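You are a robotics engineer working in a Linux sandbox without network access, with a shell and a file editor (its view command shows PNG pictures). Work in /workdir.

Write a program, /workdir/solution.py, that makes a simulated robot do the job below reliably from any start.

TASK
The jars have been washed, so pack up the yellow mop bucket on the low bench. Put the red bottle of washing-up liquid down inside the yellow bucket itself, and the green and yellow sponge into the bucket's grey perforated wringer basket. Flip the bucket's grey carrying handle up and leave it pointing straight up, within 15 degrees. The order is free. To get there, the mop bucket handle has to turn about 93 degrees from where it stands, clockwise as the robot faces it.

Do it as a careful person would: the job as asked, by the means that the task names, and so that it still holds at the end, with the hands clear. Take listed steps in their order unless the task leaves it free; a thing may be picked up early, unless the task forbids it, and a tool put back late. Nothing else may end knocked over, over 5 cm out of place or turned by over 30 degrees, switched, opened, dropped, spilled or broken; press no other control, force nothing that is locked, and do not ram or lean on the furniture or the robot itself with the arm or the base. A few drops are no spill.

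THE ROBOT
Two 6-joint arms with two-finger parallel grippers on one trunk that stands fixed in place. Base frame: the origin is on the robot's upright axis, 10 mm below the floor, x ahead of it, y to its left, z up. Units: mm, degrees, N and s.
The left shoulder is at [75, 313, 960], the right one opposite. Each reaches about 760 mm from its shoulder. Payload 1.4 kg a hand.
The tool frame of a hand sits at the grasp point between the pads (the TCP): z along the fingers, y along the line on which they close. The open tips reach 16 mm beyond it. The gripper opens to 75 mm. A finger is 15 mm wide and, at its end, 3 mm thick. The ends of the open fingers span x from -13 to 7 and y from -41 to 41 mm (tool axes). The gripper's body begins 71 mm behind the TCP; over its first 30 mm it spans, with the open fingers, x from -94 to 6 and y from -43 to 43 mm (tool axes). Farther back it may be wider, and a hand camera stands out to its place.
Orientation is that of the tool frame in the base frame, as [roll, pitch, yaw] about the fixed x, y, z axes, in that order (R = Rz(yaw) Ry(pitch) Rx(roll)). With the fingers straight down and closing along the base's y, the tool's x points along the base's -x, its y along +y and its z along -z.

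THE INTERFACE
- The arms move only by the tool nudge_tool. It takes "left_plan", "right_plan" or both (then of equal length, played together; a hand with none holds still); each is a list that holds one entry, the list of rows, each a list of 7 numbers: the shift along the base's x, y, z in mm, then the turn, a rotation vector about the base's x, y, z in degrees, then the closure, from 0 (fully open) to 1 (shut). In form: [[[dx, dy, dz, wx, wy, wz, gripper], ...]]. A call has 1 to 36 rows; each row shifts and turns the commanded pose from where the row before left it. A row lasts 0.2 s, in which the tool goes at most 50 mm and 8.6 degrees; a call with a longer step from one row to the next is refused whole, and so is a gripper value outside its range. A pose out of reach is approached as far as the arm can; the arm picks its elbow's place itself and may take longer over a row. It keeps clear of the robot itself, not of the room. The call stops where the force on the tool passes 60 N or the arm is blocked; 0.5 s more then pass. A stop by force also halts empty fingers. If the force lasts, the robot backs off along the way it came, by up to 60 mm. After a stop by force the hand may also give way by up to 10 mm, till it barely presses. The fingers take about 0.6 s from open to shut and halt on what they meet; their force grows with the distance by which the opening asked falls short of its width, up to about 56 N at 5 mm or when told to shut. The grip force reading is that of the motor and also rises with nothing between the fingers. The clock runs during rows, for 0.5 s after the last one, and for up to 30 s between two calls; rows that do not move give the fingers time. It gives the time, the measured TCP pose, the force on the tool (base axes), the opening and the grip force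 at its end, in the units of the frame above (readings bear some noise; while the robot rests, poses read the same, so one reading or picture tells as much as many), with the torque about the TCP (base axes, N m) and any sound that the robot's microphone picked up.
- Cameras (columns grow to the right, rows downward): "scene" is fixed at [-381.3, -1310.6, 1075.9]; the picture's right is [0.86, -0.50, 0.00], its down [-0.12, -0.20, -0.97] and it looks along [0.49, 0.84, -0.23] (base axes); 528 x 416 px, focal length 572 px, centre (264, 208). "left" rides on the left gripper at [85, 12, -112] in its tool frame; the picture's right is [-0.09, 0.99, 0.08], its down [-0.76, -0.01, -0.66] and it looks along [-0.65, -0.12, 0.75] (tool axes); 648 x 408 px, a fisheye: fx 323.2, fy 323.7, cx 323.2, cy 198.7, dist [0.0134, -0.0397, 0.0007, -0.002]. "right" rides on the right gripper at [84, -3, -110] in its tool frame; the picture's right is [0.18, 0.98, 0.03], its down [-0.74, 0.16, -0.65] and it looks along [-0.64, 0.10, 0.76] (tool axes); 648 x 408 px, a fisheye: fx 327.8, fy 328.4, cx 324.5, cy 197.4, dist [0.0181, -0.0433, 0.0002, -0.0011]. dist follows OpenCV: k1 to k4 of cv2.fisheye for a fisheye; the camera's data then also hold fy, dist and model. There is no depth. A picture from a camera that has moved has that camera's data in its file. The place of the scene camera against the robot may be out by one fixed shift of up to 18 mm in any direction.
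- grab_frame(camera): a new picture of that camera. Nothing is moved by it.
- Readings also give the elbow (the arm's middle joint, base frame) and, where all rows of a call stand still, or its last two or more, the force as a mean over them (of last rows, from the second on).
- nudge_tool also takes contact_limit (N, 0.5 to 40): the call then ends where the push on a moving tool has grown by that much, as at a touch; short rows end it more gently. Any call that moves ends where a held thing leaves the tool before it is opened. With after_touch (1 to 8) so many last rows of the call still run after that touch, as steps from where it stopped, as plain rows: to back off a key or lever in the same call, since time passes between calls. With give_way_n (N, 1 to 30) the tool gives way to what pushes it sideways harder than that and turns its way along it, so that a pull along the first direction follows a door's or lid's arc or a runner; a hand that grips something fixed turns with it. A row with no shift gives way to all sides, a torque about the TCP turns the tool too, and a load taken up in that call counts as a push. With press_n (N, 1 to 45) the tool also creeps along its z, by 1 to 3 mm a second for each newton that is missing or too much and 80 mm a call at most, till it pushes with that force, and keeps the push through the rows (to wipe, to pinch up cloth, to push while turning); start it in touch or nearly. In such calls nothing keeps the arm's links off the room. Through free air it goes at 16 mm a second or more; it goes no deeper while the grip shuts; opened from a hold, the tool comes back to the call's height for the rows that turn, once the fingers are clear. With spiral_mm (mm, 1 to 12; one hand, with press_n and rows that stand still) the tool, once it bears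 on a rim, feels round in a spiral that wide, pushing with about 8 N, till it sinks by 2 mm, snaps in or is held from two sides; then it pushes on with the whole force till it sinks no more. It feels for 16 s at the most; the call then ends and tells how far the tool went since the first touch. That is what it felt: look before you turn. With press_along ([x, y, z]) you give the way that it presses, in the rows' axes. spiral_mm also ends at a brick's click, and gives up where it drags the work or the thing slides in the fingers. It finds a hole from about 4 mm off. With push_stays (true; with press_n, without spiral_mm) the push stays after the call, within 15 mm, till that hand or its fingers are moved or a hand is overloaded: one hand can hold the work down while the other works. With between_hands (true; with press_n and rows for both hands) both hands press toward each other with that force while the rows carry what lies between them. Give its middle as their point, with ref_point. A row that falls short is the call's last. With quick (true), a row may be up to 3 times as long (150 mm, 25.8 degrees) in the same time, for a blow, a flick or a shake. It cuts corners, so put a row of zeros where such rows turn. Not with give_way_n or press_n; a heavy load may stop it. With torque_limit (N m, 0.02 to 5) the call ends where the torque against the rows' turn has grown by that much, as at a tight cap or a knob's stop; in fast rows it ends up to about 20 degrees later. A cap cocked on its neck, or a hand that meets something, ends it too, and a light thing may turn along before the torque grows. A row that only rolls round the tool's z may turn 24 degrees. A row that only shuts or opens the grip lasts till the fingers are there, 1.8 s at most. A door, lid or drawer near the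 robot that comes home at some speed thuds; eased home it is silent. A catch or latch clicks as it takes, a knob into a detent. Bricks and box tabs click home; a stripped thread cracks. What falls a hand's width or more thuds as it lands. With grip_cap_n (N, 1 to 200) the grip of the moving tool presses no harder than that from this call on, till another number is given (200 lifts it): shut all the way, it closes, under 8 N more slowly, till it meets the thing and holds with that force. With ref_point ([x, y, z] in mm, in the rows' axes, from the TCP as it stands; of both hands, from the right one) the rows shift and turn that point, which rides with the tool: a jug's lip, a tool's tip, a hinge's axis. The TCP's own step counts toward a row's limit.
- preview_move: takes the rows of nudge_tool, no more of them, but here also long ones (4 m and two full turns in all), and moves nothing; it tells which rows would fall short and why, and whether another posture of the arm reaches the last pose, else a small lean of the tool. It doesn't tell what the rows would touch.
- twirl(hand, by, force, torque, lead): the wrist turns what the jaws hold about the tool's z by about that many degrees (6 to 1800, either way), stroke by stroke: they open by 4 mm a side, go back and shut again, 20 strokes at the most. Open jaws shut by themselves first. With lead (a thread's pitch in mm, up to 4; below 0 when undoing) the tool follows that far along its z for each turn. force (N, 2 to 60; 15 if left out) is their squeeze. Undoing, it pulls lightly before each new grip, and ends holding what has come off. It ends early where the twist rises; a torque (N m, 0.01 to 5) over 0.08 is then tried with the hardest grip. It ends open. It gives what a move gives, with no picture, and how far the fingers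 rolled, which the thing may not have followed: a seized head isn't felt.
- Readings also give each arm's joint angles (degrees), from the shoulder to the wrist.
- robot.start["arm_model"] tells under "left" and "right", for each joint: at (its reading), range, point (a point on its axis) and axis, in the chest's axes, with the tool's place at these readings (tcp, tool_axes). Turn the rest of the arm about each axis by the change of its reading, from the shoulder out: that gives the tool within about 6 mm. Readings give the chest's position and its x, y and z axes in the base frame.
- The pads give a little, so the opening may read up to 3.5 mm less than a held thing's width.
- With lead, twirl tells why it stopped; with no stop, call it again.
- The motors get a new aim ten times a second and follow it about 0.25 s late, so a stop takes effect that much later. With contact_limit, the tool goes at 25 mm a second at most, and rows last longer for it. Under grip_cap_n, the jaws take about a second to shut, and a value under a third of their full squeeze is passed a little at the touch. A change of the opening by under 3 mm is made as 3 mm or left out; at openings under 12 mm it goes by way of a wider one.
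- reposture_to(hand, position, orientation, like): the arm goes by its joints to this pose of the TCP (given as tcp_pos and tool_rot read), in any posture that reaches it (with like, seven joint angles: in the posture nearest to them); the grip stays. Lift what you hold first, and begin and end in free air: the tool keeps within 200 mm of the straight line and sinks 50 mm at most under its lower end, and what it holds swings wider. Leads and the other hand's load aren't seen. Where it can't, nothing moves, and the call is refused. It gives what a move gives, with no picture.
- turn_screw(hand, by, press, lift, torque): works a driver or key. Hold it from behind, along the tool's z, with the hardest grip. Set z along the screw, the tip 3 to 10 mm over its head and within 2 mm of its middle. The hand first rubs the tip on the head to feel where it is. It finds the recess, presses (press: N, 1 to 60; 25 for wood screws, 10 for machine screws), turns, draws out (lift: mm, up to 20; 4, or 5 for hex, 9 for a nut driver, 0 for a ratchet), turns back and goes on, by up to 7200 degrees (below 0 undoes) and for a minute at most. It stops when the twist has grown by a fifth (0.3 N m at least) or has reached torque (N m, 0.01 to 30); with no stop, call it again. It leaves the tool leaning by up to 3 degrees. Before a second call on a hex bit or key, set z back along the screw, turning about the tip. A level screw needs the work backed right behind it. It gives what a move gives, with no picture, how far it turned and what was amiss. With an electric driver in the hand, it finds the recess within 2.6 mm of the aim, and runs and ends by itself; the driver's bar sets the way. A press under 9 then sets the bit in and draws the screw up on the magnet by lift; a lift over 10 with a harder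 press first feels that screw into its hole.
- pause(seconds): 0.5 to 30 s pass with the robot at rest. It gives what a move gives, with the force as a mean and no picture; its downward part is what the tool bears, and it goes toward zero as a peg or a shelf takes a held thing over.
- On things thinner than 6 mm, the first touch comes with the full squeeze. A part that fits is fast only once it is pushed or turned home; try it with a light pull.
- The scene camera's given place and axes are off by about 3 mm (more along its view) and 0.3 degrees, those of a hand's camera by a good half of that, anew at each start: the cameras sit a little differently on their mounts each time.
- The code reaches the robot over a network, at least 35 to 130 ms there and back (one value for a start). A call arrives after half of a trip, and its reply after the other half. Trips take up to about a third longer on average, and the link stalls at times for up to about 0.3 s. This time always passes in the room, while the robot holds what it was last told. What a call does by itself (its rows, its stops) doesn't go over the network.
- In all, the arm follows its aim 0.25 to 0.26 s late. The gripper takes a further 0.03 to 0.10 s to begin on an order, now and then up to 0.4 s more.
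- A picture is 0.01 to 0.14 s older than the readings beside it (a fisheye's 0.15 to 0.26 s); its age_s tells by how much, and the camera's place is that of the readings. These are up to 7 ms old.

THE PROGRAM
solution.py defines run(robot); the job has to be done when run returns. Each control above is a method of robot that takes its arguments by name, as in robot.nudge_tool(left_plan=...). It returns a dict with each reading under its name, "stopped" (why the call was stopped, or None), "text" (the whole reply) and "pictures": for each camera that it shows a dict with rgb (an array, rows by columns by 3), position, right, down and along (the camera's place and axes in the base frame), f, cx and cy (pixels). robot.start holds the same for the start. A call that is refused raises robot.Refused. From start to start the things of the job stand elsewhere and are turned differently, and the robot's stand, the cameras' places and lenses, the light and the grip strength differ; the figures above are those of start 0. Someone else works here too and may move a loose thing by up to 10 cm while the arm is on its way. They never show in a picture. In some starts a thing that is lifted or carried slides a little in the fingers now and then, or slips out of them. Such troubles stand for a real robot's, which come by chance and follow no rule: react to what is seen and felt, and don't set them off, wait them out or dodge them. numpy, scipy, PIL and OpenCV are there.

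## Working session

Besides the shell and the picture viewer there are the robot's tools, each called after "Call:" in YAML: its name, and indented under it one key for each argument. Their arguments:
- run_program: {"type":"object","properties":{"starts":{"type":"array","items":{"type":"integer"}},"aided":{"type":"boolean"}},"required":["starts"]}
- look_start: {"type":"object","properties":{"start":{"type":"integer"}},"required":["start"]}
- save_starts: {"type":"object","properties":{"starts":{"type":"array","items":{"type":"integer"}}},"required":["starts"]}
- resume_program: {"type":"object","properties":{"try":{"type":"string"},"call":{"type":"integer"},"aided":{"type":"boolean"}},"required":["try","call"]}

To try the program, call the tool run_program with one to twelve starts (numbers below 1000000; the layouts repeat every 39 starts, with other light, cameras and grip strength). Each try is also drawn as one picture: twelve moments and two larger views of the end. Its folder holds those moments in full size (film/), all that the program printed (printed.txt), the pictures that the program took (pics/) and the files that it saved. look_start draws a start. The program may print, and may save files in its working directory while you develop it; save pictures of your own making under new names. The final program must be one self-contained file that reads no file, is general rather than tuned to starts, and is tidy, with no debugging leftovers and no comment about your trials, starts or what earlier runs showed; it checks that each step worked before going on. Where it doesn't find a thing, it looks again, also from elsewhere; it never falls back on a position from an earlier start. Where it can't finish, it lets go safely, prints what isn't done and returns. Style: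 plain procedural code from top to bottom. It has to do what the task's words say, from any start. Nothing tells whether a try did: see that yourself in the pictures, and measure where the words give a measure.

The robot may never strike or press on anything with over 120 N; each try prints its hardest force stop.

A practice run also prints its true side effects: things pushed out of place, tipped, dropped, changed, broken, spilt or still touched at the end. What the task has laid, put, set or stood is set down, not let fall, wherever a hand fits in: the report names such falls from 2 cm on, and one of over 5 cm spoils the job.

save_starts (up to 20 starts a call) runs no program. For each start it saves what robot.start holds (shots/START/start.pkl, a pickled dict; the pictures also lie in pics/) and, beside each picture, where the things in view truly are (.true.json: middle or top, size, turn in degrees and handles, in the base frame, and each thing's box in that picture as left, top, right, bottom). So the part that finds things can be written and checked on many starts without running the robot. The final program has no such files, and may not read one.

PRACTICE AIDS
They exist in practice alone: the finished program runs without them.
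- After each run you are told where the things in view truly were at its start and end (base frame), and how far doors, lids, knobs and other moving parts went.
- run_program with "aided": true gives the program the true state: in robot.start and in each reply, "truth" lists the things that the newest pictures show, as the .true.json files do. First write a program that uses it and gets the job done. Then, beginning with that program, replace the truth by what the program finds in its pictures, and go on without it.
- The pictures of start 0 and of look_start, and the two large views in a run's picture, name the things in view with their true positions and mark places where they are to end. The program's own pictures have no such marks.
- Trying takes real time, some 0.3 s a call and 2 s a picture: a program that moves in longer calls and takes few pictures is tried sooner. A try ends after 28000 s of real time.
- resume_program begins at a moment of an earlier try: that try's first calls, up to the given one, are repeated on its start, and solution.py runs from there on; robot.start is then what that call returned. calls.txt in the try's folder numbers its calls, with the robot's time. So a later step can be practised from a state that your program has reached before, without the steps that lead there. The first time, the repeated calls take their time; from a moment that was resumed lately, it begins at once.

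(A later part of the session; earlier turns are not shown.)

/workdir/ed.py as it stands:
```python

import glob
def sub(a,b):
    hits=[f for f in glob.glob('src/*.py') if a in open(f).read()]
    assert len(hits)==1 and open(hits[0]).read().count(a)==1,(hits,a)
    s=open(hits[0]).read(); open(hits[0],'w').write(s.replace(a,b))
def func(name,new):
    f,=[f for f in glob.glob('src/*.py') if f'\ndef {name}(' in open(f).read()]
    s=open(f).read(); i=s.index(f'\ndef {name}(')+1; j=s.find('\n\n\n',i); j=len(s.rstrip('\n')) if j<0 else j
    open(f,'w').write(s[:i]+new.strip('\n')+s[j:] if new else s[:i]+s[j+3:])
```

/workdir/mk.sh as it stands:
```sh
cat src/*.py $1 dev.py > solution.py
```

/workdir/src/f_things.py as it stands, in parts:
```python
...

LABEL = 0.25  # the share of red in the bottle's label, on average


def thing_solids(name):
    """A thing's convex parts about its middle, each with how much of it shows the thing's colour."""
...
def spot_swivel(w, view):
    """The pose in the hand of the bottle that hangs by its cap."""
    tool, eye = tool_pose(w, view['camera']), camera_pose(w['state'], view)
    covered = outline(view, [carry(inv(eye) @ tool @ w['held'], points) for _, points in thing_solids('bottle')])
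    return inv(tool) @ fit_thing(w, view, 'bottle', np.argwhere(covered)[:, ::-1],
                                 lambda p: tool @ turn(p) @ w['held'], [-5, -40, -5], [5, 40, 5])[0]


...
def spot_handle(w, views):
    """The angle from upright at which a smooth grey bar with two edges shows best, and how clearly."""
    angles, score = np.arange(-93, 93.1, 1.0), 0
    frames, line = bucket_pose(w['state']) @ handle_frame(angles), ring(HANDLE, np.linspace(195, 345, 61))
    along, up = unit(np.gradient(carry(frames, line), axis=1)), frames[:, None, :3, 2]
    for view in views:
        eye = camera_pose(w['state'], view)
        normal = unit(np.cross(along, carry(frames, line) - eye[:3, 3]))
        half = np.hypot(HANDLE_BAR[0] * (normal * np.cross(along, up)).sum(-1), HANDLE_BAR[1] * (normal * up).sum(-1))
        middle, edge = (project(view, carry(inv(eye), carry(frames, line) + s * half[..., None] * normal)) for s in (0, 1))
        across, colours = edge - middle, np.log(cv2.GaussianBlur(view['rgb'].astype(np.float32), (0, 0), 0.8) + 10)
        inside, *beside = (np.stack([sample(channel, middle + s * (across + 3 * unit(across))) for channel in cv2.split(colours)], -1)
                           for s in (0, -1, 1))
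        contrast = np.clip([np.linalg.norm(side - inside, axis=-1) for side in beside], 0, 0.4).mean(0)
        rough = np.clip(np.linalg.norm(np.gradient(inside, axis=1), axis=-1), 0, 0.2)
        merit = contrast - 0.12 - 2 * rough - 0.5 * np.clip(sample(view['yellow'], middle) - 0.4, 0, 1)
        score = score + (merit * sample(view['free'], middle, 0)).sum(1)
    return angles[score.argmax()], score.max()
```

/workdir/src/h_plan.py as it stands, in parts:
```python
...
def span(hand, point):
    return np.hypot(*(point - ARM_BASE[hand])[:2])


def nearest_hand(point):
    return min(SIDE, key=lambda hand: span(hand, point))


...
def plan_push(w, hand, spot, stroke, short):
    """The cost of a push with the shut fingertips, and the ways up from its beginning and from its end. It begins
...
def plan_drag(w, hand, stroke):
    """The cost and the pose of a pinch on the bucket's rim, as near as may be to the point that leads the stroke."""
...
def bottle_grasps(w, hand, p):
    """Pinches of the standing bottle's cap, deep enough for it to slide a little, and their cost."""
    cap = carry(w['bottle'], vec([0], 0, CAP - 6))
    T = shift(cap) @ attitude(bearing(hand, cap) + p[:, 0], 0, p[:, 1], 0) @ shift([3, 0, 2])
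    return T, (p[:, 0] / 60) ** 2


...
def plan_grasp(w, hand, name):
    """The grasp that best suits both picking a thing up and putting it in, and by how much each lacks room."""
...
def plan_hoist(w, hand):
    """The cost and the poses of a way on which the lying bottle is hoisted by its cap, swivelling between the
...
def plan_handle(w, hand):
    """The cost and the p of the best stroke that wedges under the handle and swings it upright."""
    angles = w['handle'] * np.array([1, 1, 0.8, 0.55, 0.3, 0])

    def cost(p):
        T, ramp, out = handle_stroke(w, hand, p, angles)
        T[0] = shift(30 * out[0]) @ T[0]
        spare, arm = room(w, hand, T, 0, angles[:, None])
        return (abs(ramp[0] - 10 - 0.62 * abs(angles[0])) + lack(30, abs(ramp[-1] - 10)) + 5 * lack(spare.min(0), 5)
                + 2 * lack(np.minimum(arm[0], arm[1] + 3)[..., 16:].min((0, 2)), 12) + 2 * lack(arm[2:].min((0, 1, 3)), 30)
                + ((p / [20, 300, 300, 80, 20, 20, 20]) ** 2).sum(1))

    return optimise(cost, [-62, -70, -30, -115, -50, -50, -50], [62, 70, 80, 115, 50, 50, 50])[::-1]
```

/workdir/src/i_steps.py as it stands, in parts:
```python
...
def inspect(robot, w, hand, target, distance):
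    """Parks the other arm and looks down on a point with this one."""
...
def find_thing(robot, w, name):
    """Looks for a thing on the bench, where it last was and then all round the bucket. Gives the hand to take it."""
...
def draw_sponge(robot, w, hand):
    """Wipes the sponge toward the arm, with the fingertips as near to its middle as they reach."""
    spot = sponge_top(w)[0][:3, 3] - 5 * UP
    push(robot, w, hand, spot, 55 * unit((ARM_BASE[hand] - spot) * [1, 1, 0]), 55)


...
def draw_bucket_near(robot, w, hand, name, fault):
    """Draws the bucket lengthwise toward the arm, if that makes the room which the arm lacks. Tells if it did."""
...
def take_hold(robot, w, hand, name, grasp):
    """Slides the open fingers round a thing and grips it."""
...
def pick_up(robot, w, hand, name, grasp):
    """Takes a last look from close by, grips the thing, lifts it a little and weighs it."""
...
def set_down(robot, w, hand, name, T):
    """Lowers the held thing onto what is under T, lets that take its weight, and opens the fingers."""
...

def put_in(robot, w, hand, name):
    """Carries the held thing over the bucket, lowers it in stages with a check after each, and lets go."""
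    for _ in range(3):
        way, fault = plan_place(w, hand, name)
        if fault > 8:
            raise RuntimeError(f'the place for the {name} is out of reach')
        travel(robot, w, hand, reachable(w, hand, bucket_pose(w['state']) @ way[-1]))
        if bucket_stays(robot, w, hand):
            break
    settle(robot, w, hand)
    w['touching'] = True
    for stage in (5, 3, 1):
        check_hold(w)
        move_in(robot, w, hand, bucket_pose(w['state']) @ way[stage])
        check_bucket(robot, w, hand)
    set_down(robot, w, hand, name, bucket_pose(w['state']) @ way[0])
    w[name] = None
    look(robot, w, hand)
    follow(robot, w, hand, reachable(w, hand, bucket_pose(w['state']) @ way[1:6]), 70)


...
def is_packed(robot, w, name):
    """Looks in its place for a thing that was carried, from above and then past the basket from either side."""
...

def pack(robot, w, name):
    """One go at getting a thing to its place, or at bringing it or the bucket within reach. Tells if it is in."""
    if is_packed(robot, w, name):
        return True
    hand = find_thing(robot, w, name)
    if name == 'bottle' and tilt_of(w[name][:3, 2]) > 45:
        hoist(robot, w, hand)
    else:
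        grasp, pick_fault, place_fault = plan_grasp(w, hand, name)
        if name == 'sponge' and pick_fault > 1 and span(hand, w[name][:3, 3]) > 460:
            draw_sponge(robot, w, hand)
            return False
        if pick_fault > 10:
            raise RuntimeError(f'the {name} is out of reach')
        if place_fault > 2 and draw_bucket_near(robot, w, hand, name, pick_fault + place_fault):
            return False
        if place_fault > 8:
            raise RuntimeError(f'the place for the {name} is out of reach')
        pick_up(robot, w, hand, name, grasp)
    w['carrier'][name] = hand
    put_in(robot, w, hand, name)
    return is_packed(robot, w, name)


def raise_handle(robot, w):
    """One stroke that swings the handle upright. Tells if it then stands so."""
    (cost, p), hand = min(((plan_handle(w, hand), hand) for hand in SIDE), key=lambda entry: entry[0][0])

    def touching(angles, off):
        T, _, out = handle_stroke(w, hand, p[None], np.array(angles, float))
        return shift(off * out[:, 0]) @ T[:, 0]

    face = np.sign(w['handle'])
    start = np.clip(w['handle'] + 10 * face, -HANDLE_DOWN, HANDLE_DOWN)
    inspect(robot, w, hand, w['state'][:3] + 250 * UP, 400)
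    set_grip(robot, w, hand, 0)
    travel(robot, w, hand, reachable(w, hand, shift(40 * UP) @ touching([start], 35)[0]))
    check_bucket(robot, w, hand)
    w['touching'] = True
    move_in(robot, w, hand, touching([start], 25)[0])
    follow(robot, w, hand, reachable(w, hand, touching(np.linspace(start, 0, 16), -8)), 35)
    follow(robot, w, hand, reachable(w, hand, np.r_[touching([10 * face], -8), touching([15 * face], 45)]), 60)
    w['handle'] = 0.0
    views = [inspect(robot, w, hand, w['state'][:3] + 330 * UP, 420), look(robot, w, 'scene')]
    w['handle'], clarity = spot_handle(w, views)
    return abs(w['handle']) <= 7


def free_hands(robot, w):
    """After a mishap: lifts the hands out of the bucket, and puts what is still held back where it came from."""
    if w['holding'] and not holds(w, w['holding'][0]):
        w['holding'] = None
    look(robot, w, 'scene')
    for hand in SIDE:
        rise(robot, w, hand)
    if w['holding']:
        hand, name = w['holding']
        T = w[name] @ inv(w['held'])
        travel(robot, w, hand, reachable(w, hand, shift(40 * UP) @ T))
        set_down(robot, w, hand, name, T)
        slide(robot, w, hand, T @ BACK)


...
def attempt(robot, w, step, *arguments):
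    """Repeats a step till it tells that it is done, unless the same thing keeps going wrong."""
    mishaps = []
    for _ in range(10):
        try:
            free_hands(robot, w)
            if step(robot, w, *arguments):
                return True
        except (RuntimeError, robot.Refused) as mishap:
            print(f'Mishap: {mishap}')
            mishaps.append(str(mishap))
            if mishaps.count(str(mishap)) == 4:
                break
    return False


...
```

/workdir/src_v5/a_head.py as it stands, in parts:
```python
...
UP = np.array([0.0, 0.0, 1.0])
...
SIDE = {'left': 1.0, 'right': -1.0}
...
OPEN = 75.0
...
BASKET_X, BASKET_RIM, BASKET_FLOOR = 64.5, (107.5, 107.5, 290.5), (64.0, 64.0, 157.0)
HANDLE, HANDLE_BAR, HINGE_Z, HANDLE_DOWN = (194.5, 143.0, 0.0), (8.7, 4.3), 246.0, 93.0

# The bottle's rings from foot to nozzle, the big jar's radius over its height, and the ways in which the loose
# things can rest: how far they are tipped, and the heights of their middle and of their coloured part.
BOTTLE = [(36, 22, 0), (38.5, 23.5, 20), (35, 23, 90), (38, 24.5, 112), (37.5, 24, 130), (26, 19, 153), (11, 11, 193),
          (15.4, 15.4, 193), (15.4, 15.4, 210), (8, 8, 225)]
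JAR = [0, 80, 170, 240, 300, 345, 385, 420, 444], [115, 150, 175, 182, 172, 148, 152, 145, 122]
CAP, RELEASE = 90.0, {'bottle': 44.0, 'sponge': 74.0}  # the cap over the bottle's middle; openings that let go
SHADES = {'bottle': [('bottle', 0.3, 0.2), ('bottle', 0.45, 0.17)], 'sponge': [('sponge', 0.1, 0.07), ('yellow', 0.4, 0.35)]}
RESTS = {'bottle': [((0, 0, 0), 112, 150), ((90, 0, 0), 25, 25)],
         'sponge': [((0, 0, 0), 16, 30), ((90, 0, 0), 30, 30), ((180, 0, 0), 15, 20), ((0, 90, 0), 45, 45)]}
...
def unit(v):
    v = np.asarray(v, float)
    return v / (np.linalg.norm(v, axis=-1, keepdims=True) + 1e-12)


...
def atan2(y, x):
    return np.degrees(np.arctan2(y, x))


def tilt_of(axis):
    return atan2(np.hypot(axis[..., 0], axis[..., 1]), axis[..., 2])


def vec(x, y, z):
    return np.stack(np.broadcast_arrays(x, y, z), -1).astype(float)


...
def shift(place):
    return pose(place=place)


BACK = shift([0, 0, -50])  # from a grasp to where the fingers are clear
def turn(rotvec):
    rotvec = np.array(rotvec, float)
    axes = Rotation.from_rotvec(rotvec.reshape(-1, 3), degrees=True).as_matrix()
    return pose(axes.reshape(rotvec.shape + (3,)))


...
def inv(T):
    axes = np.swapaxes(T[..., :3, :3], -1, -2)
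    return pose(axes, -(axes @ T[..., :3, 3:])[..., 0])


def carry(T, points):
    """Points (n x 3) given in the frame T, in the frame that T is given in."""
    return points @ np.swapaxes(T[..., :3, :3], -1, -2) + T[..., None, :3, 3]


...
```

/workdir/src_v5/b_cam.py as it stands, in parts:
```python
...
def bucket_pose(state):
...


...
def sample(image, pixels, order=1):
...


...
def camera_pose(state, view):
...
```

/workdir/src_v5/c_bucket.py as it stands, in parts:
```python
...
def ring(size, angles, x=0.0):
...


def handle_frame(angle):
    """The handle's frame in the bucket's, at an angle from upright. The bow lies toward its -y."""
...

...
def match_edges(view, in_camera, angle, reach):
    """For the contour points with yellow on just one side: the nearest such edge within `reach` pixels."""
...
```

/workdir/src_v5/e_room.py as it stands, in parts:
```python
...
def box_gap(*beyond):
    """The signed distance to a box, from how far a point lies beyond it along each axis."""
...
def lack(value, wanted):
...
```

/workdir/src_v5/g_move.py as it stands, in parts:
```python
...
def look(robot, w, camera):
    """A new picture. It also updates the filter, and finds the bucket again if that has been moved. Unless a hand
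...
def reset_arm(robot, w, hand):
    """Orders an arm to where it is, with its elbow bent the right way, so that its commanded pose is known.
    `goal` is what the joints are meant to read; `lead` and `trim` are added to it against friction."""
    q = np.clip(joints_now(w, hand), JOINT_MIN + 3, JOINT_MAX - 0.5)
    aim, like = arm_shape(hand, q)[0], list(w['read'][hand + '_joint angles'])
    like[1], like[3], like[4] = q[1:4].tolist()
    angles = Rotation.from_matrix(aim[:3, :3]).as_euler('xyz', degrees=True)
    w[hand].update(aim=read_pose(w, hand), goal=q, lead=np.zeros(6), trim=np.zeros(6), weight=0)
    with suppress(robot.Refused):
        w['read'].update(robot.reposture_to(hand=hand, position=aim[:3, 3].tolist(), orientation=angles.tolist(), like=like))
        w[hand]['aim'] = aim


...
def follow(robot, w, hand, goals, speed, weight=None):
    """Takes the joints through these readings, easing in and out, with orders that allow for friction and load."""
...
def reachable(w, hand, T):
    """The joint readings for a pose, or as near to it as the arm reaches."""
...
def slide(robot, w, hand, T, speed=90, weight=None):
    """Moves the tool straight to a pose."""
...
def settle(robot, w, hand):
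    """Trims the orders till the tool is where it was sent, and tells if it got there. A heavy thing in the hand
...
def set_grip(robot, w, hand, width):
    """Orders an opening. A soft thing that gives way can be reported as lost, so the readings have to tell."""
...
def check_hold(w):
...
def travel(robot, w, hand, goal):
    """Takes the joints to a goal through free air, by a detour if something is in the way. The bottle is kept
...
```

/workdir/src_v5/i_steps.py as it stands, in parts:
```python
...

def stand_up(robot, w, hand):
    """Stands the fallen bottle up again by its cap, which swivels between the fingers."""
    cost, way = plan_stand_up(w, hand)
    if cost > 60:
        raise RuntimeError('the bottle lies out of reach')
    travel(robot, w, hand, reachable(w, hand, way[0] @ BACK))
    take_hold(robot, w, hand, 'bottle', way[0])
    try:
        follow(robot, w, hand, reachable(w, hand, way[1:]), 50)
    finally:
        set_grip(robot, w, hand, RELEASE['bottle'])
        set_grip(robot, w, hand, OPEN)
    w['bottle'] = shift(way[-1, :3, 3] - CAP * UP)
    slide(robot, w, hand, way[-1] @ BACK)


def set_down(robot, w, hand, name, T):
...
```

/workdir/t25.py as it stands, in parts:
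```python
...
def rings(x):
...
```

```bash
cd /workdir && export OMP_NUM_THREADS=1 OPENBLAS_NUM_THREADS=1; cat > e10.py <<'E'
from ed import *
func('hoist','''
def stand_up(robot, w, hand):
    """Hoists the fallen bottle by its cap, looks how it hangs, and stands it where its middle lay."""
    cost, way, hanging = plan_hoist(w, hand)
    if cost > 60:
        raise RuntimeError('the bottle lies out of reach')
    travel(robot, w, hand, reachable(w, hand, way[0] @ BACK))
    take_hold(robot, w, hand, 'bottle', way[0])
    w['held'], w['holding'] = inv(way[-1]) @ hanging, (hand, 'bottle')
    w['bottle'] = shift(w['bottle'][:3, 3] + 87 * UP) @ turn(atan2(hanging[1, 0], hanging[0, 0]) * UP)
    follow(robot, w, hand, reachable(w, hand, way[1:]), 50, 6.0)
    settle(robot, w, hand)
    check_hold(w)
    w['held'] = spot_swivel(w, look(robot, w, hand))
    put_back(robot, w, hand, 'bottle')
''')
func('pack','''
def pack(robot, w, name):
    """One go at getting a thing to its place, or at bringing it or the bucket within reach. Tells if it is in."""
    if is_packed(robot, w, name):
        return True
    hand = find_thing(robot, w, name)
    if name == 'bottle' and tilt_of(w[name][:3, 2]) > 45:
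        stand_up(robot, w, hand)
        return False
    grasp, pick_fault, place_fault = plan_grasp(w, hand, name)
    if name == 'sponge' and pick_fault > 1 and span(hand, w[name][:3, 3]) > 460:
        draw_sponge(robot, w, hand)
        return False
    if pick_fault > 10:
        raise RuntimeError(f'the {name} is out of reach')
    if place_fault > 2 and draw_bucket_near(robot, w, hand, name, pick_fault + place_fault):
        return False
    if place_fault > 8:
        raise RuntimeError(f'the place for the {name} is out of reach')
    pick_up(robot, w, hand, name, grasp)
    w['carrier'][name] = hand
    put_in(robot, w, hand, name)
    return is_packed(robot, w, name)
''')
sub('''def put_in(robot''','''def put_back(robot, w, hand, name):
    T = w[name] @ inv(w['held'])
    travel(robot, w, hand, reachable(w, hand, shift(40 * UP) @ T))
    set_down(robot, w, hand, name, T)
    set_grip(robot, w, hand, OPEN)
    slide(robot, w, hand, T @ BACK)


def put_in(robot''')
sub('''        hand, name = w['holding']
        T = w[name] @ inv(w['held'])
        travel(robot, w, hand, reachable(w, hand, shift(40 * UP) @ T))
        set_down(robot, w, hand, name, T)
        slide(robot, w, hand, T @ BACK)
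''','''        put_back(robot, w, *w['holding'])
''')
sub("vec([0], 0, CAP - 6))","vec([0], 0, CAP - 3))")
sub("@ shift([3, 0, 2])","@ shift([4, 0, 1])")
sub("""    for _ in range(10):
        try:""","""    for _ in range(14):
        try:""")
sub("mishaps.count(str(mishap)) == 4","mishaps.count(str(mishap)) == 5")
E
python e10.py; cat src/b_cam.py src/c_bucket.py src/e_room.py
```

```text
# ---------------------------------------------------------------- what is truly where
# One Kalman filter holds the bucket's place and turn, the scene camera's error, and for each arm the errors of
# its six joint readings and a shift. Every picture of the bucket improves all of them.

SLOT = {'bucket': np.arange(0, 4), 'scene': np.arange(4, 10), 'left': np.arange(10, 19), 'right': np.arange(19, 28)}
DRIFT = {'scene': np.zeros(6), 'left': np.r_[[0.12] * 3, [0.3] * 3, [0.7] * 3]}
DRIFT['right'] = DRIFT['left']


def first_covariance():
    """Joint errors turn a hand by degrees, yet they largely cancel in the place of its fingertips."""
    cov = np.diag(np.r_[100, 100, 30, 30, [0.3] * 3, [8] * 3, ([2.5] * 6 + [3] * 3) * 2] ** 2.0)
    q = np.array([0.0, 45, 90, 35, 90, 0])
    lever = (arm_shape('left', q + np.eye(6))[0] - arm_shape('left', q)[0])[:, :3, 3] / [4, 7, 4]
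    for hand in SIDE:
        joints = np.ix_(SLOT[hand][:6], SLOT[hand][:6])
        cov[joints] = np.linalg.inv(np.linalg.inv(cov[joints]) + lever @ lever.T)
    return cov


def bucket_pose(state):
    return shift(state[..., :3]) @ turn(vec(0, 0, state[..., 3]))


def read_pose(w, hand):
    axes = Rotation.from_euler('xyz', w['read'][hand + '_tool_rot'], degrees=True).as_matrix()
    return pose(axes, w['read'][hand + '_tcp_pos'])


def true_pose(state, hand, q):
    """Where the tool truly is when its joints read q."""
    error = state[..., SLOT[hand]]
    return shift(error[..., 6:]) @ arm_shape(hand, q + error[..., :6])[0]


def joints_for(w, hand, T):
    """What the joints have to read for the tool to be truly at T, and the degrees they then have to spare."""
    error = w['state'][SLOT[hand]]
    true = arm_joints(hand, shift(-error[6:]) @ T)
    q = true - error[:6]
    return q, np.minimum(np.minimum(q - JOINT_MIN, JOINT_MAX - q).min(-1), true[..., 2] - JOINT_MIN[2])


def joints_now(w, hand):
    return arm_joints(hand, read_pose(w, hand))


def tool_pose(w, hand):
    return true_pose(w['state'], hand, joints_now(w, hand))


# ---------------------------------------------------------------- pictures

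def project(view, points):
    """Pixels of points given in the camera's frame."""
    r = np.hypot(points[..., 0], points[..., 1]) + 1e-9
    if view.get('model') == 'fisheye':
        t = np.minimum(np.arctan2(r, points[..., 2]), 1.45)
        scale = t * np.polyval([*view['dist'][::-1], 1], t * t) / r
    else:
        scale = 1 / np.maximum(points[..., 2], 1)
    return points[..., :2] * scale[..., None] * [view['f'], view.get('fy', view['f'])] + [view['cx'], view['cy']]


def sight(view, pixels):
    """Directions, in the camera's frame, in which pixels look."""
    xy = (np.asarray(pixels, float) - [view['cx'], view['cy']]) / [view['f'], view.get('fy', view['f'])]
    d = np.linalg.norm(xy, axis=-1) + 1e-9
    if view.get('model') == 'fisheye':
        t = np.linspace(0, 1.45, 400)
        return unit(vec(xy[..., 0], xy[..., 1], d / np.tan(np.interp(d, t * np.polyval([*view['dist'][::-1], 1], t * t), t))))
    return unit(vec(xy[..., 0], xy[..., 1], 1))


def sample(image, pixels, order=1):
    return map_coordinates(image, [pixels[..., 1], pixels[..., 0]], order=order)


def outline(view, solids):
    """The pixels covered by convex solids, each given by points in the camera's frame."""
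    mask = np.zeros(view['rgb'].shape[:2], np.uint8)
    for points in solids:
        cv2.fillConvexPoly(mask, cv2.convexHull(np.round(project(view, points) * 16).astype(np.int32)), 1, 8, 4)
    return mask


def make_view(w, camera, picture):
    """A picture with its camera's data, its colour maps and the part of it that the gripper leaves free."""
    view = dict(picture, camera=camera)
    u, _, v = np.linalg.svd(np.column_stack([picture['right'], picture['down'], picture['along']]))
    view['given'] = pose(u @ v, picture['position'])
    free = np.ones(view['rgb'].shape[:2], np.uint8)
    if camera in SIDE:
        view['joints'] = joints_now(w, camera)
        view['mount'] = w['mount'][camera] = inv(read_pose(w, camera)) @ view['given']
        finger = np.array([[-9, -1, 17], [8, -1, 15], [8, 3, 15], [9, -1, -68], [9, 25, -68], [9, 24, -52],
                           [-96, -1, -68], [-96, -1, -55]]) + [0, w['read'][camera + '_width'] / 2, 0]
        body = vec(*np.meshgrid([-60, 9], np.linspace(-62, 62, 7), [-63, -120])).reshape(-1, 3)
        free -= outline(view, [carry(inv(view['mount']), part) for part in (finger, finger * [1, -1, 1], body)])
        rows, columns = np.indices(free.shape)
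        free[np.hypot(columns - view['cx'], rows - view['cy']) > 1.02 * view['f']] = 0
    view['free'] = cv2.erode(free, np.ones((7, 7), np.uint8), borderValue=0).astype(np.float32)
    r, g, b = cv2.split(cv2.GaussianBlur(view['rgb'].astype(np.float32), (0, 0), 0.6))
    yellow = np.minimum(r, 1.3 * g) - b - 2 * np.maximum(0, g - 1.15 * r) - np.maximum(0, r - 1.5 * g)
    view['yellow'] = np.clip(yellow / (np.maximum(r, g) + 12) / 0.6, 0, 1)
    view['chroma'] = (r ** 1.5 + g ** 1.5) / 2 - b ** 1.5
    r, g, b = cv2.split(cv2.GaussianBlur(view['rgb'].astype(np.float32), (0, 0), 1.0))
    view['bottle'] = (r - np.maximum(g, b)) / (r + 30)
    view['sponge'] = (g - np.maximum(r, 0.35 * r + 0.65 * b)) / (g + 20)
    view['light'] = np.log(r + g + b + 20)
    return view


def camera_pose(state, view):
    if view['camera'] in SIDE:
        return true_pose(state, view['camera'], view['joints']) @ view['mount']
    error = state[..., SLOT['scene']]
    return shift(error[..., 3:]) @ view['given'] @ turn(error[..., :3])


# ---------------------------------------------------------------- seeing the bucket

REACHES = 36, 26, 18, 13, 9, 5, 3, 3  # how many pixels away an edge is sought, round by round


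def ring(size, angles, x=0.0):
    return vec(x + size[0] * cos(angles), size[1] * sin(angles), size[2])


def handle_frame(angle):
    """The handle's frame in the bucket's, at an angle from upright. The bow lies toward its -y."""
    return shift(HINGE_Z * UP) @ turn(vec(np.asarray(angle) - 90, 0, 0))


def bucket_tubes(angle):
    """Rim, foot, basket rim and handle, as (frame, centre line, half-width, half-height)."""
    return [(pose(), ring(RIM, np.linspace(0, 360, 121)), 3.6, 7.9),
            (pose(), ring(FOOT, np.linspace(0, 360, 61)), 4.0, 4.0),
            (pose(), ring(BASKET_RIM, np.linspace(0, 360, 73), BASKET_X), 4.0, 1.0),
            (handle_frame(angle), ring(HANDLE, np.linspace(180, 360, 61)), *HANDLE_BAR)]


def draw_bucket(view, in_camera, angle):
    """Which part shows in each pixel: 1 rim, 2 wall, 3 basket rim, 4 handle, 5 the rest of the basket."""
    around = np.linspace(0, 360, 49)
    wall = np.linspace(np.add(FOOT, [4, 4, -2]), WALL_TOP, 7)
    basket = np.linspace(BASKET_FLOOR, np.add(BASKET_RIM, -3), 4)
    parts = [(2, [ring(size, around) for size in [(0, 0, 0), *wall]]),
             (5, [ring(size, around, BASKET_X) for size in [(0, 0, BASKET_FLOOR[2]), *basket]])]
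    for direction in (-90, 0, 90):
        clip = vec([[108], [130], [130], [108]], [-25, 25], [[290], [290], [262], [262]])
        parts.append((5, carry(shift([BASKET_X, 0, 0]) @ turn(direction * UP), clip)))
    for label, (frame, line, width, height) in enumerate(bucket_tubes(angle), 1):
        side = np.cross(unit(np.gradient(line, axis=0)), UP)
        parts.append((label, [carry(frame, line + width * cos(a) * side + 1.1 * height * sin(a) * UP)[::2]
                              for a in range(0, 361, 60)]))
    quads, labels = [], []
    for label, grid in parts:
        grid = np.array(grid)
        quads.extend(np.stack([grid[:-1, :-1], grid[:-1, 1:], grid[1:, 1:], grid[1:, :-1]], 2).reshape(-1, 4, 3))
        labels.extend([label] * (len(quads) - len(labels)))
    quads = carry(in_camera, np.array(quads))
    corners = np.round(project(view, quads) * 16).astype(np.int32)
    image = np.zeros(view['free'].shape, np.uint8)
    for i in np.argsort(-np.linalg.norm(quads.mean(1), axis=1)):
        cv2.fillConvexPoly(image, corners[i], labels[i], 8, 4)
    return image


def bucket_contours(eye, angle):
    """Points on the contours seen from `eye`, their outward normals and their parts' labels."""
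    found = []
    for label, (frame, line, width, height) in enumerate(bucket_tubes(angle), 1):
        line, up = carry(frame, line), frame[:3, 2]
        along = unit(np.gradient(line, axis=0))
        side, normal = np.cross(along, up), unit(np.cross(along, line - eye))
        a, b = width * (normal * side).sum(1, keepdims=True), height * (normal * up).sum(1, keepdims=True)
        offset = (width * a * side + height * b * up) / np.hypot(a, b)
        found += [(line + s * offset, s * normal, np.full(len(line), label)) for s in (1, -1)]
    low, high = ring(np.add(FOOT, [4, 4, 0]), np.arange(361)), ring(WALL_TOP, np.arange(361))
    normal = unit(np.cross(np.gradient(low + high, axis=0), high - low))
    for i in np.nonzero(np.diff((normal * ((low + high) / 2 - eye)).sum(1) > 0))[0]:
        found.append((np.linspace(low[i], high[i], 18)[1:15], np.tile(normal[i], (14, 1)), np.full(14, 2)))
    return [np.concatenate(column) for column in zip(*found)]


def match_edges(view, in_camera, angle, reach):
    """For the contour points with yellow on just one side: the nearest such edge within `reach` pixels."""
    points, normals, labels = bucket_contours(inv(in_camera)[:3, 3], angle)
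    drawn = draw_bucket(view, in_camera, angle)
    pixels = project(view, carry(in_camera, points))
    across = unit(project(view, carry(in_camera, points + normals)) - pixels)
    inner, outer, beyond = (sample(drawn, pixels + d * across, 0) for d in (-1.2, 2.2, 4))
    is_yellow = np.array([False, True, True, False, False, False])
    keep = (inner == labels) & (is_yellow[outer] != is_yellow[labels]) & (is_yellow[beyond] == is_yellow[outer])
    keep &= sample(view['free'], pixels, 0) > 0
    points, pixels, across = points[keep], pixels[keep], across[keep] * np.where(is_yellow[labels[keep]], -1, 1)[:, None]
    steps, taps = np.arange(-reach - 1.5, reach + 1.6, 0.25), np.arange(-6, 7)
    kernel = taps * np.exp(-taps ** 2 / 18) / 8.1
    scan = pixels[:, None] + steps[:, None] * across[:, None]
    coarse, fine = (np.lib.stride_tricks.sliding_window_view(sample(view[key], scan), 13, axis=1) @ kernel
                    for key in ('yellow', 'chroma'))
    steps = steps[6:-6]
    best = (coarse * np.exp(-0.5 * (steps / reach) ** 2)).argmax(1)
    strong = coarse[np.arange(len(best)), best] > 0.1
    best = np.where(abs(steps - steps[best, None]) <= 2.5, fine, -np.inf).argmax(1)
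    return points[strong], (pixels + steps[best, None] * across)[strong], across[strong], len(points)


def fit_bucket(view, state, cov, angle, reaches):
    """One update of the filter. Gives the new state and covariance, and how well the picture bears them out."""
    used = np.r_[SLOT['bucket'], SLOT[view['camera']]]
    nudges = np.vstack([np.zeros(len(state)), 1e-3 * np.eye(len(state))[used]])
    prior, new = np.linalg.inv(cov), state.copy()
    for reach in reaches:
        points, edges, across, expected = match_edges(view, inv(camera_pose(new, view)) @ bucket_pose(new), angle, reach)
        distance = np.linalg.norm(carry(bucket_pose(new), points) - camera_pose(new, view)[:3, 3], axis=1)
        scale = np.maximum(max(reach / 4, 0.7), 0.55 * view['f'] / distance)
        for _ in range(4):
            in_camera = inv(camera_pose(new + nudges, view)) @ bucket_pose(new + nudges)
            miss = ((project(view, carry(in_camera, points)) - edges) * across).sum(-1)
            slope = np.zeros((len(state), len(points)))
            slope[used] = (miss[1:] - miss[0]) / 1e-3
            weight = 0.25 / (scale ** 2 + miss[0] ** 2)
            information = prior + (slope * weight) @ slope.T
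            new -= np.linalg.solve(information, slope @ (weight * miss[0]) + prior @ (new - state))
    hits = int((abs(miss[0]) < 1.6 * scale).sum())
    return {'state': new, 'cov': np.linalg.inv(information), 'hits': hits, 'share': hits / max(expected, 1),
            'expected': expected, 'surprise': (new - state) @ prior @ (new - state)}


def guess_buckets(view, state):
    """The few places and turns of the bucket that best explain the yellow in a picture."""
    grid = np.stack(np.meshgrid(np.arange(200, 800, 18), np.arange(-400, 620, 18), [state[2]],
                                np.arange(0, 360, 20)), -1).reshape(-1, 4).astype(float)
    inside = np.vstack([ring((170, 122, 262), np.linspace(95, 265, 9)), ring((125, 95, 262), [135, 180, 225]),
                        ring((135, 95, 30), np.arange(0, 360, 72))])
    basket = ring((75, 75, 290), np.arange(0, 360, 60), BASKET_X)
    around = ring((210, 160, 285), np.arange(0, 360, 30))
    in_camera, score = inv(camera_pose(state, view)) @ bucket_pose(grid), 0
    evidence = cv2.GaussianBlur((np.clip(3 * view['yellow'] - 1, 0, 1) - 0.4) * view['free'], (0, 0), 2)
    for points, weight in ((inside, 1.3), (basket, -0.6), (around, -0.7)):
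        score = score + weight * sample(evidence, project(view, carry(in_camera, points)), 0).mean(1)
    guesses = []
    for _ in range(3):
        guesses.append(grid[score.argmax()])
        apart = grid - guesses[-1]
        score[(np.hypot(apart[:, 0], apart[:, 1]) < 80) & (cos(apart[:, 3]) > 0.7)] = -np.inf
    return guesses


def search_bucket(w, views):
    """Finds the bucket anew, wherever it stands, as the guess that all the views bear out best."""
    best = (0, None)
    for first in views:
        for guess in [w['state'][:4], *guess_buckets(first, w['state'])]:
            fit = {'state': np.r_[guess, w['state'][4:]], 'cov': w['cov'].copy()}
            fit['cov'][:4, :4] += np.diag([60.0, 60, 0, 25]) ** 2
            merit = 0
            for view in sorted(views, key=lambda v: v is not first):
                better = fit_bucket(view, fit['state'], fit['cov'], w['handle'], REACHES)
                if better['hits'] >= 30 and better['share'] > 0.5:
                    fit, merit = better, merit + better['hits'] * better['share'] - better['surprise']
                elif view is first:
                    break
            best = max(best, (merit, fit), key=lambda entry: entry[0])
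    if best[0] < 50:
        return False
    w['state'], w['cov'] = best[1]['state'], best[1]['cov']
    return True


def track_bucket(w, view):
    """Updates the filter from a view. Gives True, False if the view contradicts it, None if it shows too little."""
    drift = np.zeros(len(w['state']))
    drift[SLOT['bucket']], drift[SLOT[view['camera']]] = (0.7, 0.7, 0, 0.15), DRIFT[view['camera']]
    tight, loose = (fit_bucket(view, w['state'], w['cov'] + np.diag(slack * drift) ** 2, w['handle'], reaches)
                    for slack, reaches in ((1, REACHES[3:]), (5, REACHES)))
    fit = loose if loose['hits'] > 1.15 * tight['hits'] + 3 else tight
    if fit['hits'] >= 25 and fit['share'] > 0.5 and fit['surprise'] < 30:
        w['state'], w['cov'] = fit['state'], fit['cov']
        return True
    return None if tight['expected'] < 45 else False


# ---------------------------------------------------------------- room to move

def box_gap(*beyond):
    """The signed distance to a box, from how far a point lies beyond it along each axis."""
    beyond = np.array(np.broadcast_arrays(*beyond))
    return np.sqrt((np.maximum(beyond, 0) ** 2).sum(0)) + np.minimum(beyond.max(0), 0)


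def ellipse_gap(x, y, a, b):
    k = np.hypot(x / a, y / b) + 1e-9
    return k * (k - 1) / (np.hypot(x / a ** 2, y / b ** 2) + 1e-11)


def bucket_gap(points):
    """The distance from points in the bucket's frame to the bucket with its basket."""
    x, y, z = np.moveaxis(points, -1, 0)
    wall = ellipse_gap(x, y, *WALL_TOP[:2]) + 0.075 * np.maximum(WALL_TOP[2] - z, 0)
    r = np.hypot(x - BASKET_X, y)
    up_basket = np.clip(0.31 * (r - 63) + 0.95 * (z - 156), 0, 139)
    return np.min([box_gap(abs(wall) - 2, z - 270), box_gap(abs(wall - 4) - 6, abs(z - 262) - 8),
                   np.hypot(r - 63 - 0.31 * up_basket, z - 156 - 0.95 * up_basket) - 2,
                   box_gap(r - 63, abs(z - 155) - 2), box_gap(abs(r - 108) - 4, abs(z - 287) - 4),
                   box_gap(abs(r - 118) - 13, np.minimum(abs(x - BASKET_X), abs(y) + 99 * (x < 0)) - 25, abs(z - 276) - 14),
                   box_gap(abs(abs(x) - 190) - 12, abs(y) - 16, abs(z - 250) - 20)], axis=0)


def handle_gap(points):
    """The distance from points in the handle's frame to the handle."""
    x, y, z = np.moveaxis(points, -1, 0)
    return box_gap(abs(ellipse_gap(x, y, *HANDLE[:2])) - HANDLE_BAR[0], y - 8, abs(z) - HANDLE_BAR[1])


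def hand_balls(width):
    """The gripper as balls (x, y, z, radius) in the tool's frame. The first 12 are its fingertips."""
    tip = [(4, 2, 13, 2), (-6, 2, 14, 2), (4, 3, 2, 3), (-13, 3, 1, 3), (3, 5, -10, 4), (-19, 4, -11, 4)]
    finger = [(1, 7, -24, 6), (-28, 5, -26, 5), (0, 10, -39, 8), (-42, 6, -42, 6), (-2, 12, -57, 10), (-25, 12, -58, 10),
              (-48, 11, -58, 10), (-68, 9, -58, 8), (-88, 6, -62, 6)]
    fingers = (np.array(tip + finger)[:, None] + [0, width / 2, 0, 0]) * [[1, 1, 1, 1], [1, -1, 1, 1]]
    body = [(x, y, -81, 12) for x in (-6, -27, -48, -69) for y in (-36, -12, 12, 36) if abs(y) > 12 or x in (-6, -69)]
    motor = [(-44, 0, z, 32) for z in (-112, -142, -172)]
    camera = [(x, 0, -128 + x / 12, 7) for x in (0, 20, 40, 60)] + [(88, 0, -118, 22)]
    return np.vstack([fingers.reshape(-1, 4), body, motor, camera])


def arm_balls(hand, q, width):
    """Centres, measured from the grasp point, and radii of balls that fill the gripper, the wrist and the forearm."""
    tool, (elbow, pitch, yaw, motor) = arm_shape(hand, q)
    balls = hand_balls(width)
    links = [motor, (yaw + pitch) / 2] + [pitch + s * (elbow - pitch) for s in (0, 0.15, 0.3, 0.5, 0.7)]
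    centres = np.concatenate([carry(tool, balls[:, :3]), np.stack(links, -2)], -2)
    return centres - tool[..., None, :3, 3], np.r_[balls[:, 3], [38] * len(links)]


def thing_balls(name):
    """Centres and radii of balls that fill a thing, about its middle."""
    if name == 'sponge':
        return vec(*np.meshgrid([-40, -14, 14, 40], [-25, 0, 25], [-10, 10])).reshape(-1, 3), np.full(24, 5)
    body = vec(*np.meshgrid([-14, 14], [0], [-92, -65, -38, -10, 18])).reshape(-1, 3)
    return np.vstack([body, vec(0, 0, [50, 75, 100])]), np.r_[[25] * 10, 25, 17, 15]


def gaps(w, points, angle=None, skip=None):
    """How far points are from the bucket, from its handle, from the bench, and from all else but the thing `skip`:
    the robot's trunk, the screens that hang over the back of the bench, the jar and the bottle."""
    local = carry(inv(bucket_pose(w['state'])), points)
    (x, y, z), height = np.moveaxis(points, -1, 0), local[..., 2]
    others = [box_gap(x - 175, abs(y) - 420, abs(z - 835) - 38), np.hypot(x, y) - 75,
              box_gap(590 - np.hypot(x, y), 750 - height)]
    if w['jar'] is not None:
        beside = np.hypot(x - w['jar'][0], y - w['jar'][1]) - np.interp(height, *JAR)
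        others.append(box_gap(beside, height - JAR[0][-1]))
    if w['bottle'] is not None and skip != 'bottle':
        x, y, z = np.moveaxis(carry(inv(w['bottle']), points), -1, 0)
        others.append(box_gap(np.hypot(x, y) - np.interp(z, [20, 80], [38, 15]), abs(z) - 113))
    on_handle = carry(inv(handle_frame(w['handle'] if angle is None else angle)), local)
    return np.array([bucket_gap(local), handle_gap(on_handle), height - 3, np.min(others, axis=0)])


def room(w, hand, T, width, angle=None, skip=None):
    """For poses of the tool: the degrees that the joints have to spare, and the gaps of each ball of the arm."""
    q, spare = joints_for(w, hand, T)
    points, radii = arm_balls(hand, q + w['state'][SLOT[hand][:6]], width)
    return spare, gaps(w, points + T[..., None, :3, 3], angle, skip) - radii


def lack(value, wanted):
    return np.maximum(0, wanted - value)


def optimise(cost, low, high, rounds=60, size=120):
    """Differential evolution within bounds. `cost` takes all candidates at once."""
    random = np.random.default_rng(0)
    crowd = random.uniform(low, high, (8 * size, len(low)))
    costs = cost(crowd)
    crowd, costs = crowd[np.argsort(costs)[:size]], np.sort(costs)[:size]
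    for _ in range(rounds):
        leaders = crowd[random.choice(np.argsort(costs)[:size // 6], size)]
        step = leaders - crowd + random.permutation(crowd) - random.permutation(crowd)
        trial = np.clip(crowd + random.uniform(0.3, 0.9, (size, 1)) * step * (random.random(crowd.shape) < 0.9), low, high)
        trial_costs = cost(trial)
        better = trial_costs < costs
        crowd[better], costs[better] = trial[better], trial_costs[better]
    return crowd[costs.argmin()], costs.min()
```

```bash
cd /workdir && awk 'length>120{print FILENAME":"FNR": "$0}' src/*.py
```

```text
src/a_head.py:39: SHADES = {'bottle': [('bottle', 0.3, 0.2), ('bottle', 0.45, 0.17)], 'sponge': [('sponge', 0.1, 0.07), ('yellow', 0.4, 0.35)]}
src/b_cam.py:73:         return unit(vec(xy[..., 0], xy[..., 1], d / np.tan(np.interp(d, t * np.polyval([*view['dist'][::-1], 1], t * t), t))))
src/c_bucket.py:79:     points, pixels, across = points[keep], pixels[keep], across[keep] * np.where(is_yellow[labels[keep]], -1, 1)[:, None]
src/c_bucket.py:98:         points, edges, across, expected = match_edges(view, inv(camera_pose(new, view)) @ bucket_pose(new), angle, reach)
src/e_room.py:25:                    box_gap(abs(r - 118) - 13, np.minimum(abs(x - BASKET_X), abs(y) + 99 * (x < 0)) - 25, abs(z - 276) - 14),
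src/e_room.py:38:     finger = [(1, 7, -24, 6), (-28, 5, -26, 5), (0, 10, -39, 8), (-42, 6, -42, 6), (-2, 12, -57, 10), (-25, 12, -58, 10),
src/e_room.py:101:         trial = np.clip(crowd + random.uniform(0.3, 0.9, (size, 1)) * step * (random.random(crowd.shape) < 0.9), low, high)
src/f_things.py:17:     return [(share, np.vstack(rings[first:last])) for share, first, last in ((0.8, 0, 2), (LABEL, 1, 3), (0.9, 2, 6), (0.9, 5, 7), (0, 7, 10))]
src/f_things.py:155:         inner, outer = (sample(light, np.clip(pixels, 0, np.subtract(light.shape[::-1], 1)), 0) for pixels in (inner, outer))
src/f_things.py:169:         middle, edge = (project(view, carry(inv(eye), carry(frames, line) + s * half[..., None] * normal)) for s in (0, 1))
src/f_things.py:171:         inside, *beside = (np.stack([sample(channel, middle + s * (across + 3 * unit(across))) for channel in cv2.split(colours)], -1)
src/g_move.py:43:         w['read'].update(robot.reposture_to(hand=hand, position=aim[:3, 3].tolist(), orientation=angles.tolist(), like=like))
src/h_plan.py:35:         misses = np.array([30 * astray, (np.linalg.norm(ray, axis=1) - distance) / 20, (q[:, 4] - 90) / 8, (q[:, 5] - roll) / 10])
src/h_plan.py:218:                 + 2 * lack(np.minimum(arm[0], arm[1] + 3)[..., 16:].min((0, 2)), 12) + 2 * lack(arm[2:].min((0, 1, 3)), 30)
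src/i_steps.py:144:     _, hand, by_rim = min([(plan_drag(w, hand, stroke)[0] + 40 * ('bottle' in w['carrier']), hand, True) for hand in SIDE]
```

```bash
cd /workdir && export OMP_NUM_THREADS=1 OPENBLAS_NUM_THREADS=1; cat > e10.py <<'E'
from ed import *
sub("""# The bottle's rings from foot to nozzle, the big jar's radius over its height, and the ways in which the loose
# things can rest: how far they are tipped, and the heights of their middle and of their coloured part.
""","""# The bottle's rings from foot to nozzle, and the big jar's radius over its height.
""")
sub("""CAP, RELEASE = 90.0, {'bottle': 44.0, 'sponge': 74.0}  # the cap over the bottle's middle; openings that let go
SHADES = {'bottle': [('bottle', 0.3, 0.2), ('bottle', 0.45, 0.17)], 'sponge': [('sponge', 0.1, 0.07), ('yellow', 0.4, 0.35)]}
""","""CAP = 90.0  # the cap's height over the bottle's middle
LABEL = 0.25  # the share of red in the bottle's label
RELEASE = {'bottle': 44.0, 'sponge': 74.0}  # openings that let go

# The colour maps in which the loose things show, each with the least value and the least contrast.
SHADES = {'bottle': [('bottle', 0.3, 0.2), ('bottle', 0.45, 0.17)],
          'sponge': [('sponge', 0.1, 0.07), ('yellow', 0.4, 0.35)]}

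# The ways in which they can rest: how far they are tipped, and the heights of their middle and their coloured part.
""")
sub("""LABEL = 0.25  # the share of red in the bottle's label, on average


""","")
sub("""        return unit(vec(xy[..., 0], xy[..., 1], d / np.tan(np.interp(d, t * np.polyval([*view['dist'][::-1], 1], t * t), t))))
""","""        off_axis = np.interp(d, t * np.polyval([*view['dist'][::-1], 1], t * t), t)
        return unit(vec(xy[..., 0], xy[..., 1], d / np.tan(off_axis)))
""")
sub("""    points, pixels, across = points[keep], pixels[keep], across[keep] * np.where(is_yellow[labels[keep]], -1, 1)[:, None]
""","""    across[is_yellow[labels]] *= -1
    points, pixels, across = points[keep], pixels[keep], across[keep]
""")
sub("""        points, edges, across, expected = match_edges(view, inv(camera_pose(new, view)) @ bucket_pose(new), angle, reach)
        distance = np.linalg.norm(carry(bucket_pose(new), points) - camera_pose(new, view)[:3, 3], axis=1)
""","""        in_camera = inv(camera_pose(new, view)) @ bucket_pose(new)
        points, edges, across, expected = match_edges(view, in_camera, angle, reach)
        distance = np.linalg.norm(carry(in_camera, points), axis=1)
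""")
sub("""    return np.min([box_gap(abs(wall) - 2""","""    from_clips = np.minimum(abs(x - BASKET_X), abs(y) + 99 * (x < 0))
    return np.min([box_gap(abs(wall) - 2""")
sub("box_gap(abs(r - 118) - 13, np.minimum(abs(x - BASKET_X), abs(y) + 99 * (x < 0)) - 25,","box_gap(abs(r - 118) - 13, from_clips - 25,")
sub("""(-2, 12, -57, 10), (-25, 12, -58, 10),
              (-48""","""(-2, 12, -57, 10),
              (-25, 12, -58, 10), (-48""")
sub("""        trial = np.clip(crowd + random.uniform(0.3, 0.9, (size, 1)) * step * (random.random(crowd.shape) < 0.9), low, high)
""","""        step *= random.uniform(0.3, 0.9, (size, 1)) * (random.random(crowd.shape) < 0.9)
        trial = np.clip(crowd + step, low, high)
""")
sub("""    return [(share, np.vstack(rings[first:last])) for share, first, last in ((0.8, 0, 2), (LABEL, 1, 3), (0.9, 2, 6), (0.9, 5, 7), (0, 7, 10))]
""","""    parts = (0.8, rings[:2]), (LABEL, rings[1:3]), (0.9, rings[2:6]), (0.9, rings[5:7]), (0, rings[7:])
    return [(share, np.vstack(part)) for share, part in parts]
""")
sub("""        inner, outer = (sample(light, np.clip(pixels, 0, np.subtract(light.shape[::-1], 1)), 0) for pixels in (inner, outer))
""","""        inner, outer = sample(light, np.clip([inner, outer], 0, np.subtract(light.shape[::-1], 1)), 0)
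""")
sub("""    along, up = unit(np.gradient(carry(frames, line), axis=1)), frames[:, None, :3, 2]
""","""    along, up = unit(np.gradient(line, axis=1)), frames[:, None, :3, 2]
""")
sub("""    frames, line = bucket_pose(w['state']) @ handle_frame(angles), ring(HANDLE, np.linspace(195, 345, 61))
""","""    frames = bucket_pose(w['state']) @ handle_frame(angles)
    line = carry(frames, ring(HANDLE, np.linspace(195, 345, 61)))
""")
sub("np.cross(along, carry(frames, line) - eye[:3, 3])","np.cross(along, line - eye[:3, 3])")
sub("carry(frames, line) + s * half","line + s * half")
sub("""        inside, *beside = (np.stack([sample(channel, middle + s * (across + 3 * unit(across))) for channel in cv2.split(colours)], -1)
                           for s in (0, -1, 1))
""","""        pixels = np.array([middle + s * (across + 3 * unit(across)) for s in (0, -1, 1)])
        inside, *beside = np.stack([sample(channel, pixels) for channel in cv2.split(colours)], -1)
""")
sub("""        w['read'].update(robot.reposture_to(hand=hand, position=aim[:3, 3].tolist(), orientation=angles.tolist(), like=like))
""","""        w['read'].update(robot.reposture_to(hand=hand, position=aim[:3, 3].tolist(), orientation=angles, like=like))
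""")
sub("""as_euler('xyz', degrees=True)
    w[hand].update""","""as_euler('xyz', degrees=True).tolist()
    w[hand].update""")
sub("""        misses = np.array([30 * astray, (np.linalg.norm(ray, axis=1) - distance) / 20, (q[:, 4] - 90) / 8, (q[:, 5] - roll) / 10])
""","""        too_far = np.linalg.norm(ray, axis=1) - distance
        misses = np.array([30 * astray, too_far / 20, (q[:, 4] - 90) / 8, (q[:, 5] - roll) / 10])
""")
sub("""[..., 16:].min((0, 2)), 12) + 2 * lack(arm[2:].min((0, 1, 3)), 30)
                + ((p""","""[..., 16:].min((0, 2)), 12)
                + 2 * lack(arm[2:].min((0, 1, 3)), 30) + ((p""")
sub("""    _, hand, by_rim = min([(plan_drag(w, hand, stroke)[0] + 40 * ('bottle' in w['carrier']), hand, True) for hand in SIDE]
                          + [(plan_push(w, hand, spot, push_stroke, 0)[0] + 5, hand, False) for hand in SIDE])
""","""    drags = [(plan_drag(w, hand, stroke)[0] + 40 * ('bottle' in w['carrier']), hand, True) for hand in SIDE]
    pushes = [(plan_push(w, hand, spot, push_stroke, 0)[0] + 5, hand, False) for hand in SIDE]
    _, hand, by_rim = min(drags + pushes)
""")
E
python e10.py;  awk 'length>120{print FILENAME":"FNR": "$0}' src/*.py; grep -h "^handle" runs/02[234]_*/full.txt | sed 's/B \[[^]]*\] \[[^]]*\]//; s/handle//; s/  */ /g' | tr '\n' ';'
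```

```text
 [ 0. 15.] -0.3; [ 3. 12.] 3.6; [0. 7.] 0.2; [0. 9.] 0.6; [ 1. 18.] 1.5; [ 6. 20.] 5.3; [ 1. 18.] 0.3; [ 1. 19.] -0.2; [ 2. 12.] 2.1; [ 1. 20.] 0.6; [1. 7.] 0.2; [ 1. 18.] 0.4; [ 0. 17.] -0.0; [ 0. 19.] -0.7; [ 0. 10.] 0.6; [ 2. 15.] 0.2; [12. 13.] 10.8; [ 0. 17.] -0.7; [ 1. 22.] 1.2; [ 1. 19.] 0.6; [ 2. 16.] 2.7; [ 0. 19.] 0.2; [ 6. 18.] 5.3; [ 1. 14.] 0.3; [1. 9.] 0.7; [ 0. 15.] -1.4; [ 1. 19.] 0.8; [ 1. 20.] -1.6; [ 0. 20.] -0.0; [ 6. 17.] 4.5; [-2. 8.] 0.0; [ 1. 12.] 1.8;
```

```bash
cd /workdir && export OMP_NUM_THREADS=1 OPENBLAS_NUM_THREADS=1; cat > e10.py <<'E'
from ed import *
sub('''def raise_handle(robot, w):
    """One stroke that swings the handle upright. Tells if it then stands so."""''','''def swing_handle(robot, w):
    """One stroke of the shut fingers that wedges under the handle and swings it upright."""''')
sub('''    w['handle'] = 0.0
    views = [inspect(robot, w, hand, w['state'][:3] + 330 * UP, 420), look(robot, w, 'scene')]
    w['handle'], clarity = spot_handle(w, views)
''','''    w['handle'] = 0.0
    return hand


def raise_handle(robot, w):
    """Swings the handle up, and tells if it is then seen to stand upright."""
    hand = swing_handle(robot, w) if abs(w['handle']) > 7 else nearest_hand(w['state'][:3])
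    views = [inspect(robot, w, hand, w['state'][:3] + 330 * UP, 420), look(robot, w, 'scene')]
    w['handle'] = spot_handle(w, views)[0]
''')
sub('''wedges under the handle and swings it upright."""
    (cost, p), hand''','''wedges under the handle and swings it upright. Gives the hand used."""
    (_, p), hand''')
E
python e10.py; sh mk.sh; python -c "import solution"; sed -n 80,120p dev.py
```

```text
    import io,contextlib
    buf=io.StringIO()
    with contextlib.redirect_stdout(buf):
        try: _run(SPY)
        except Exception: print('CRASH',_tb.format_exc()[-900:].replace('\n','\nCRASH '))
    open('full.txt','w').write(buf.getvalue())
    print(*[l[:90] for l in buf.getvalue().splitlines() if l.startswith(('Mishap','CRASH','{','Not','Done','!'))][-12:],sep='\n')
    _pk.dump(SPY.log,open('log.pkl','wb')); _pk.dump(SPY.calls,open('calls.pkl','wb'))
```

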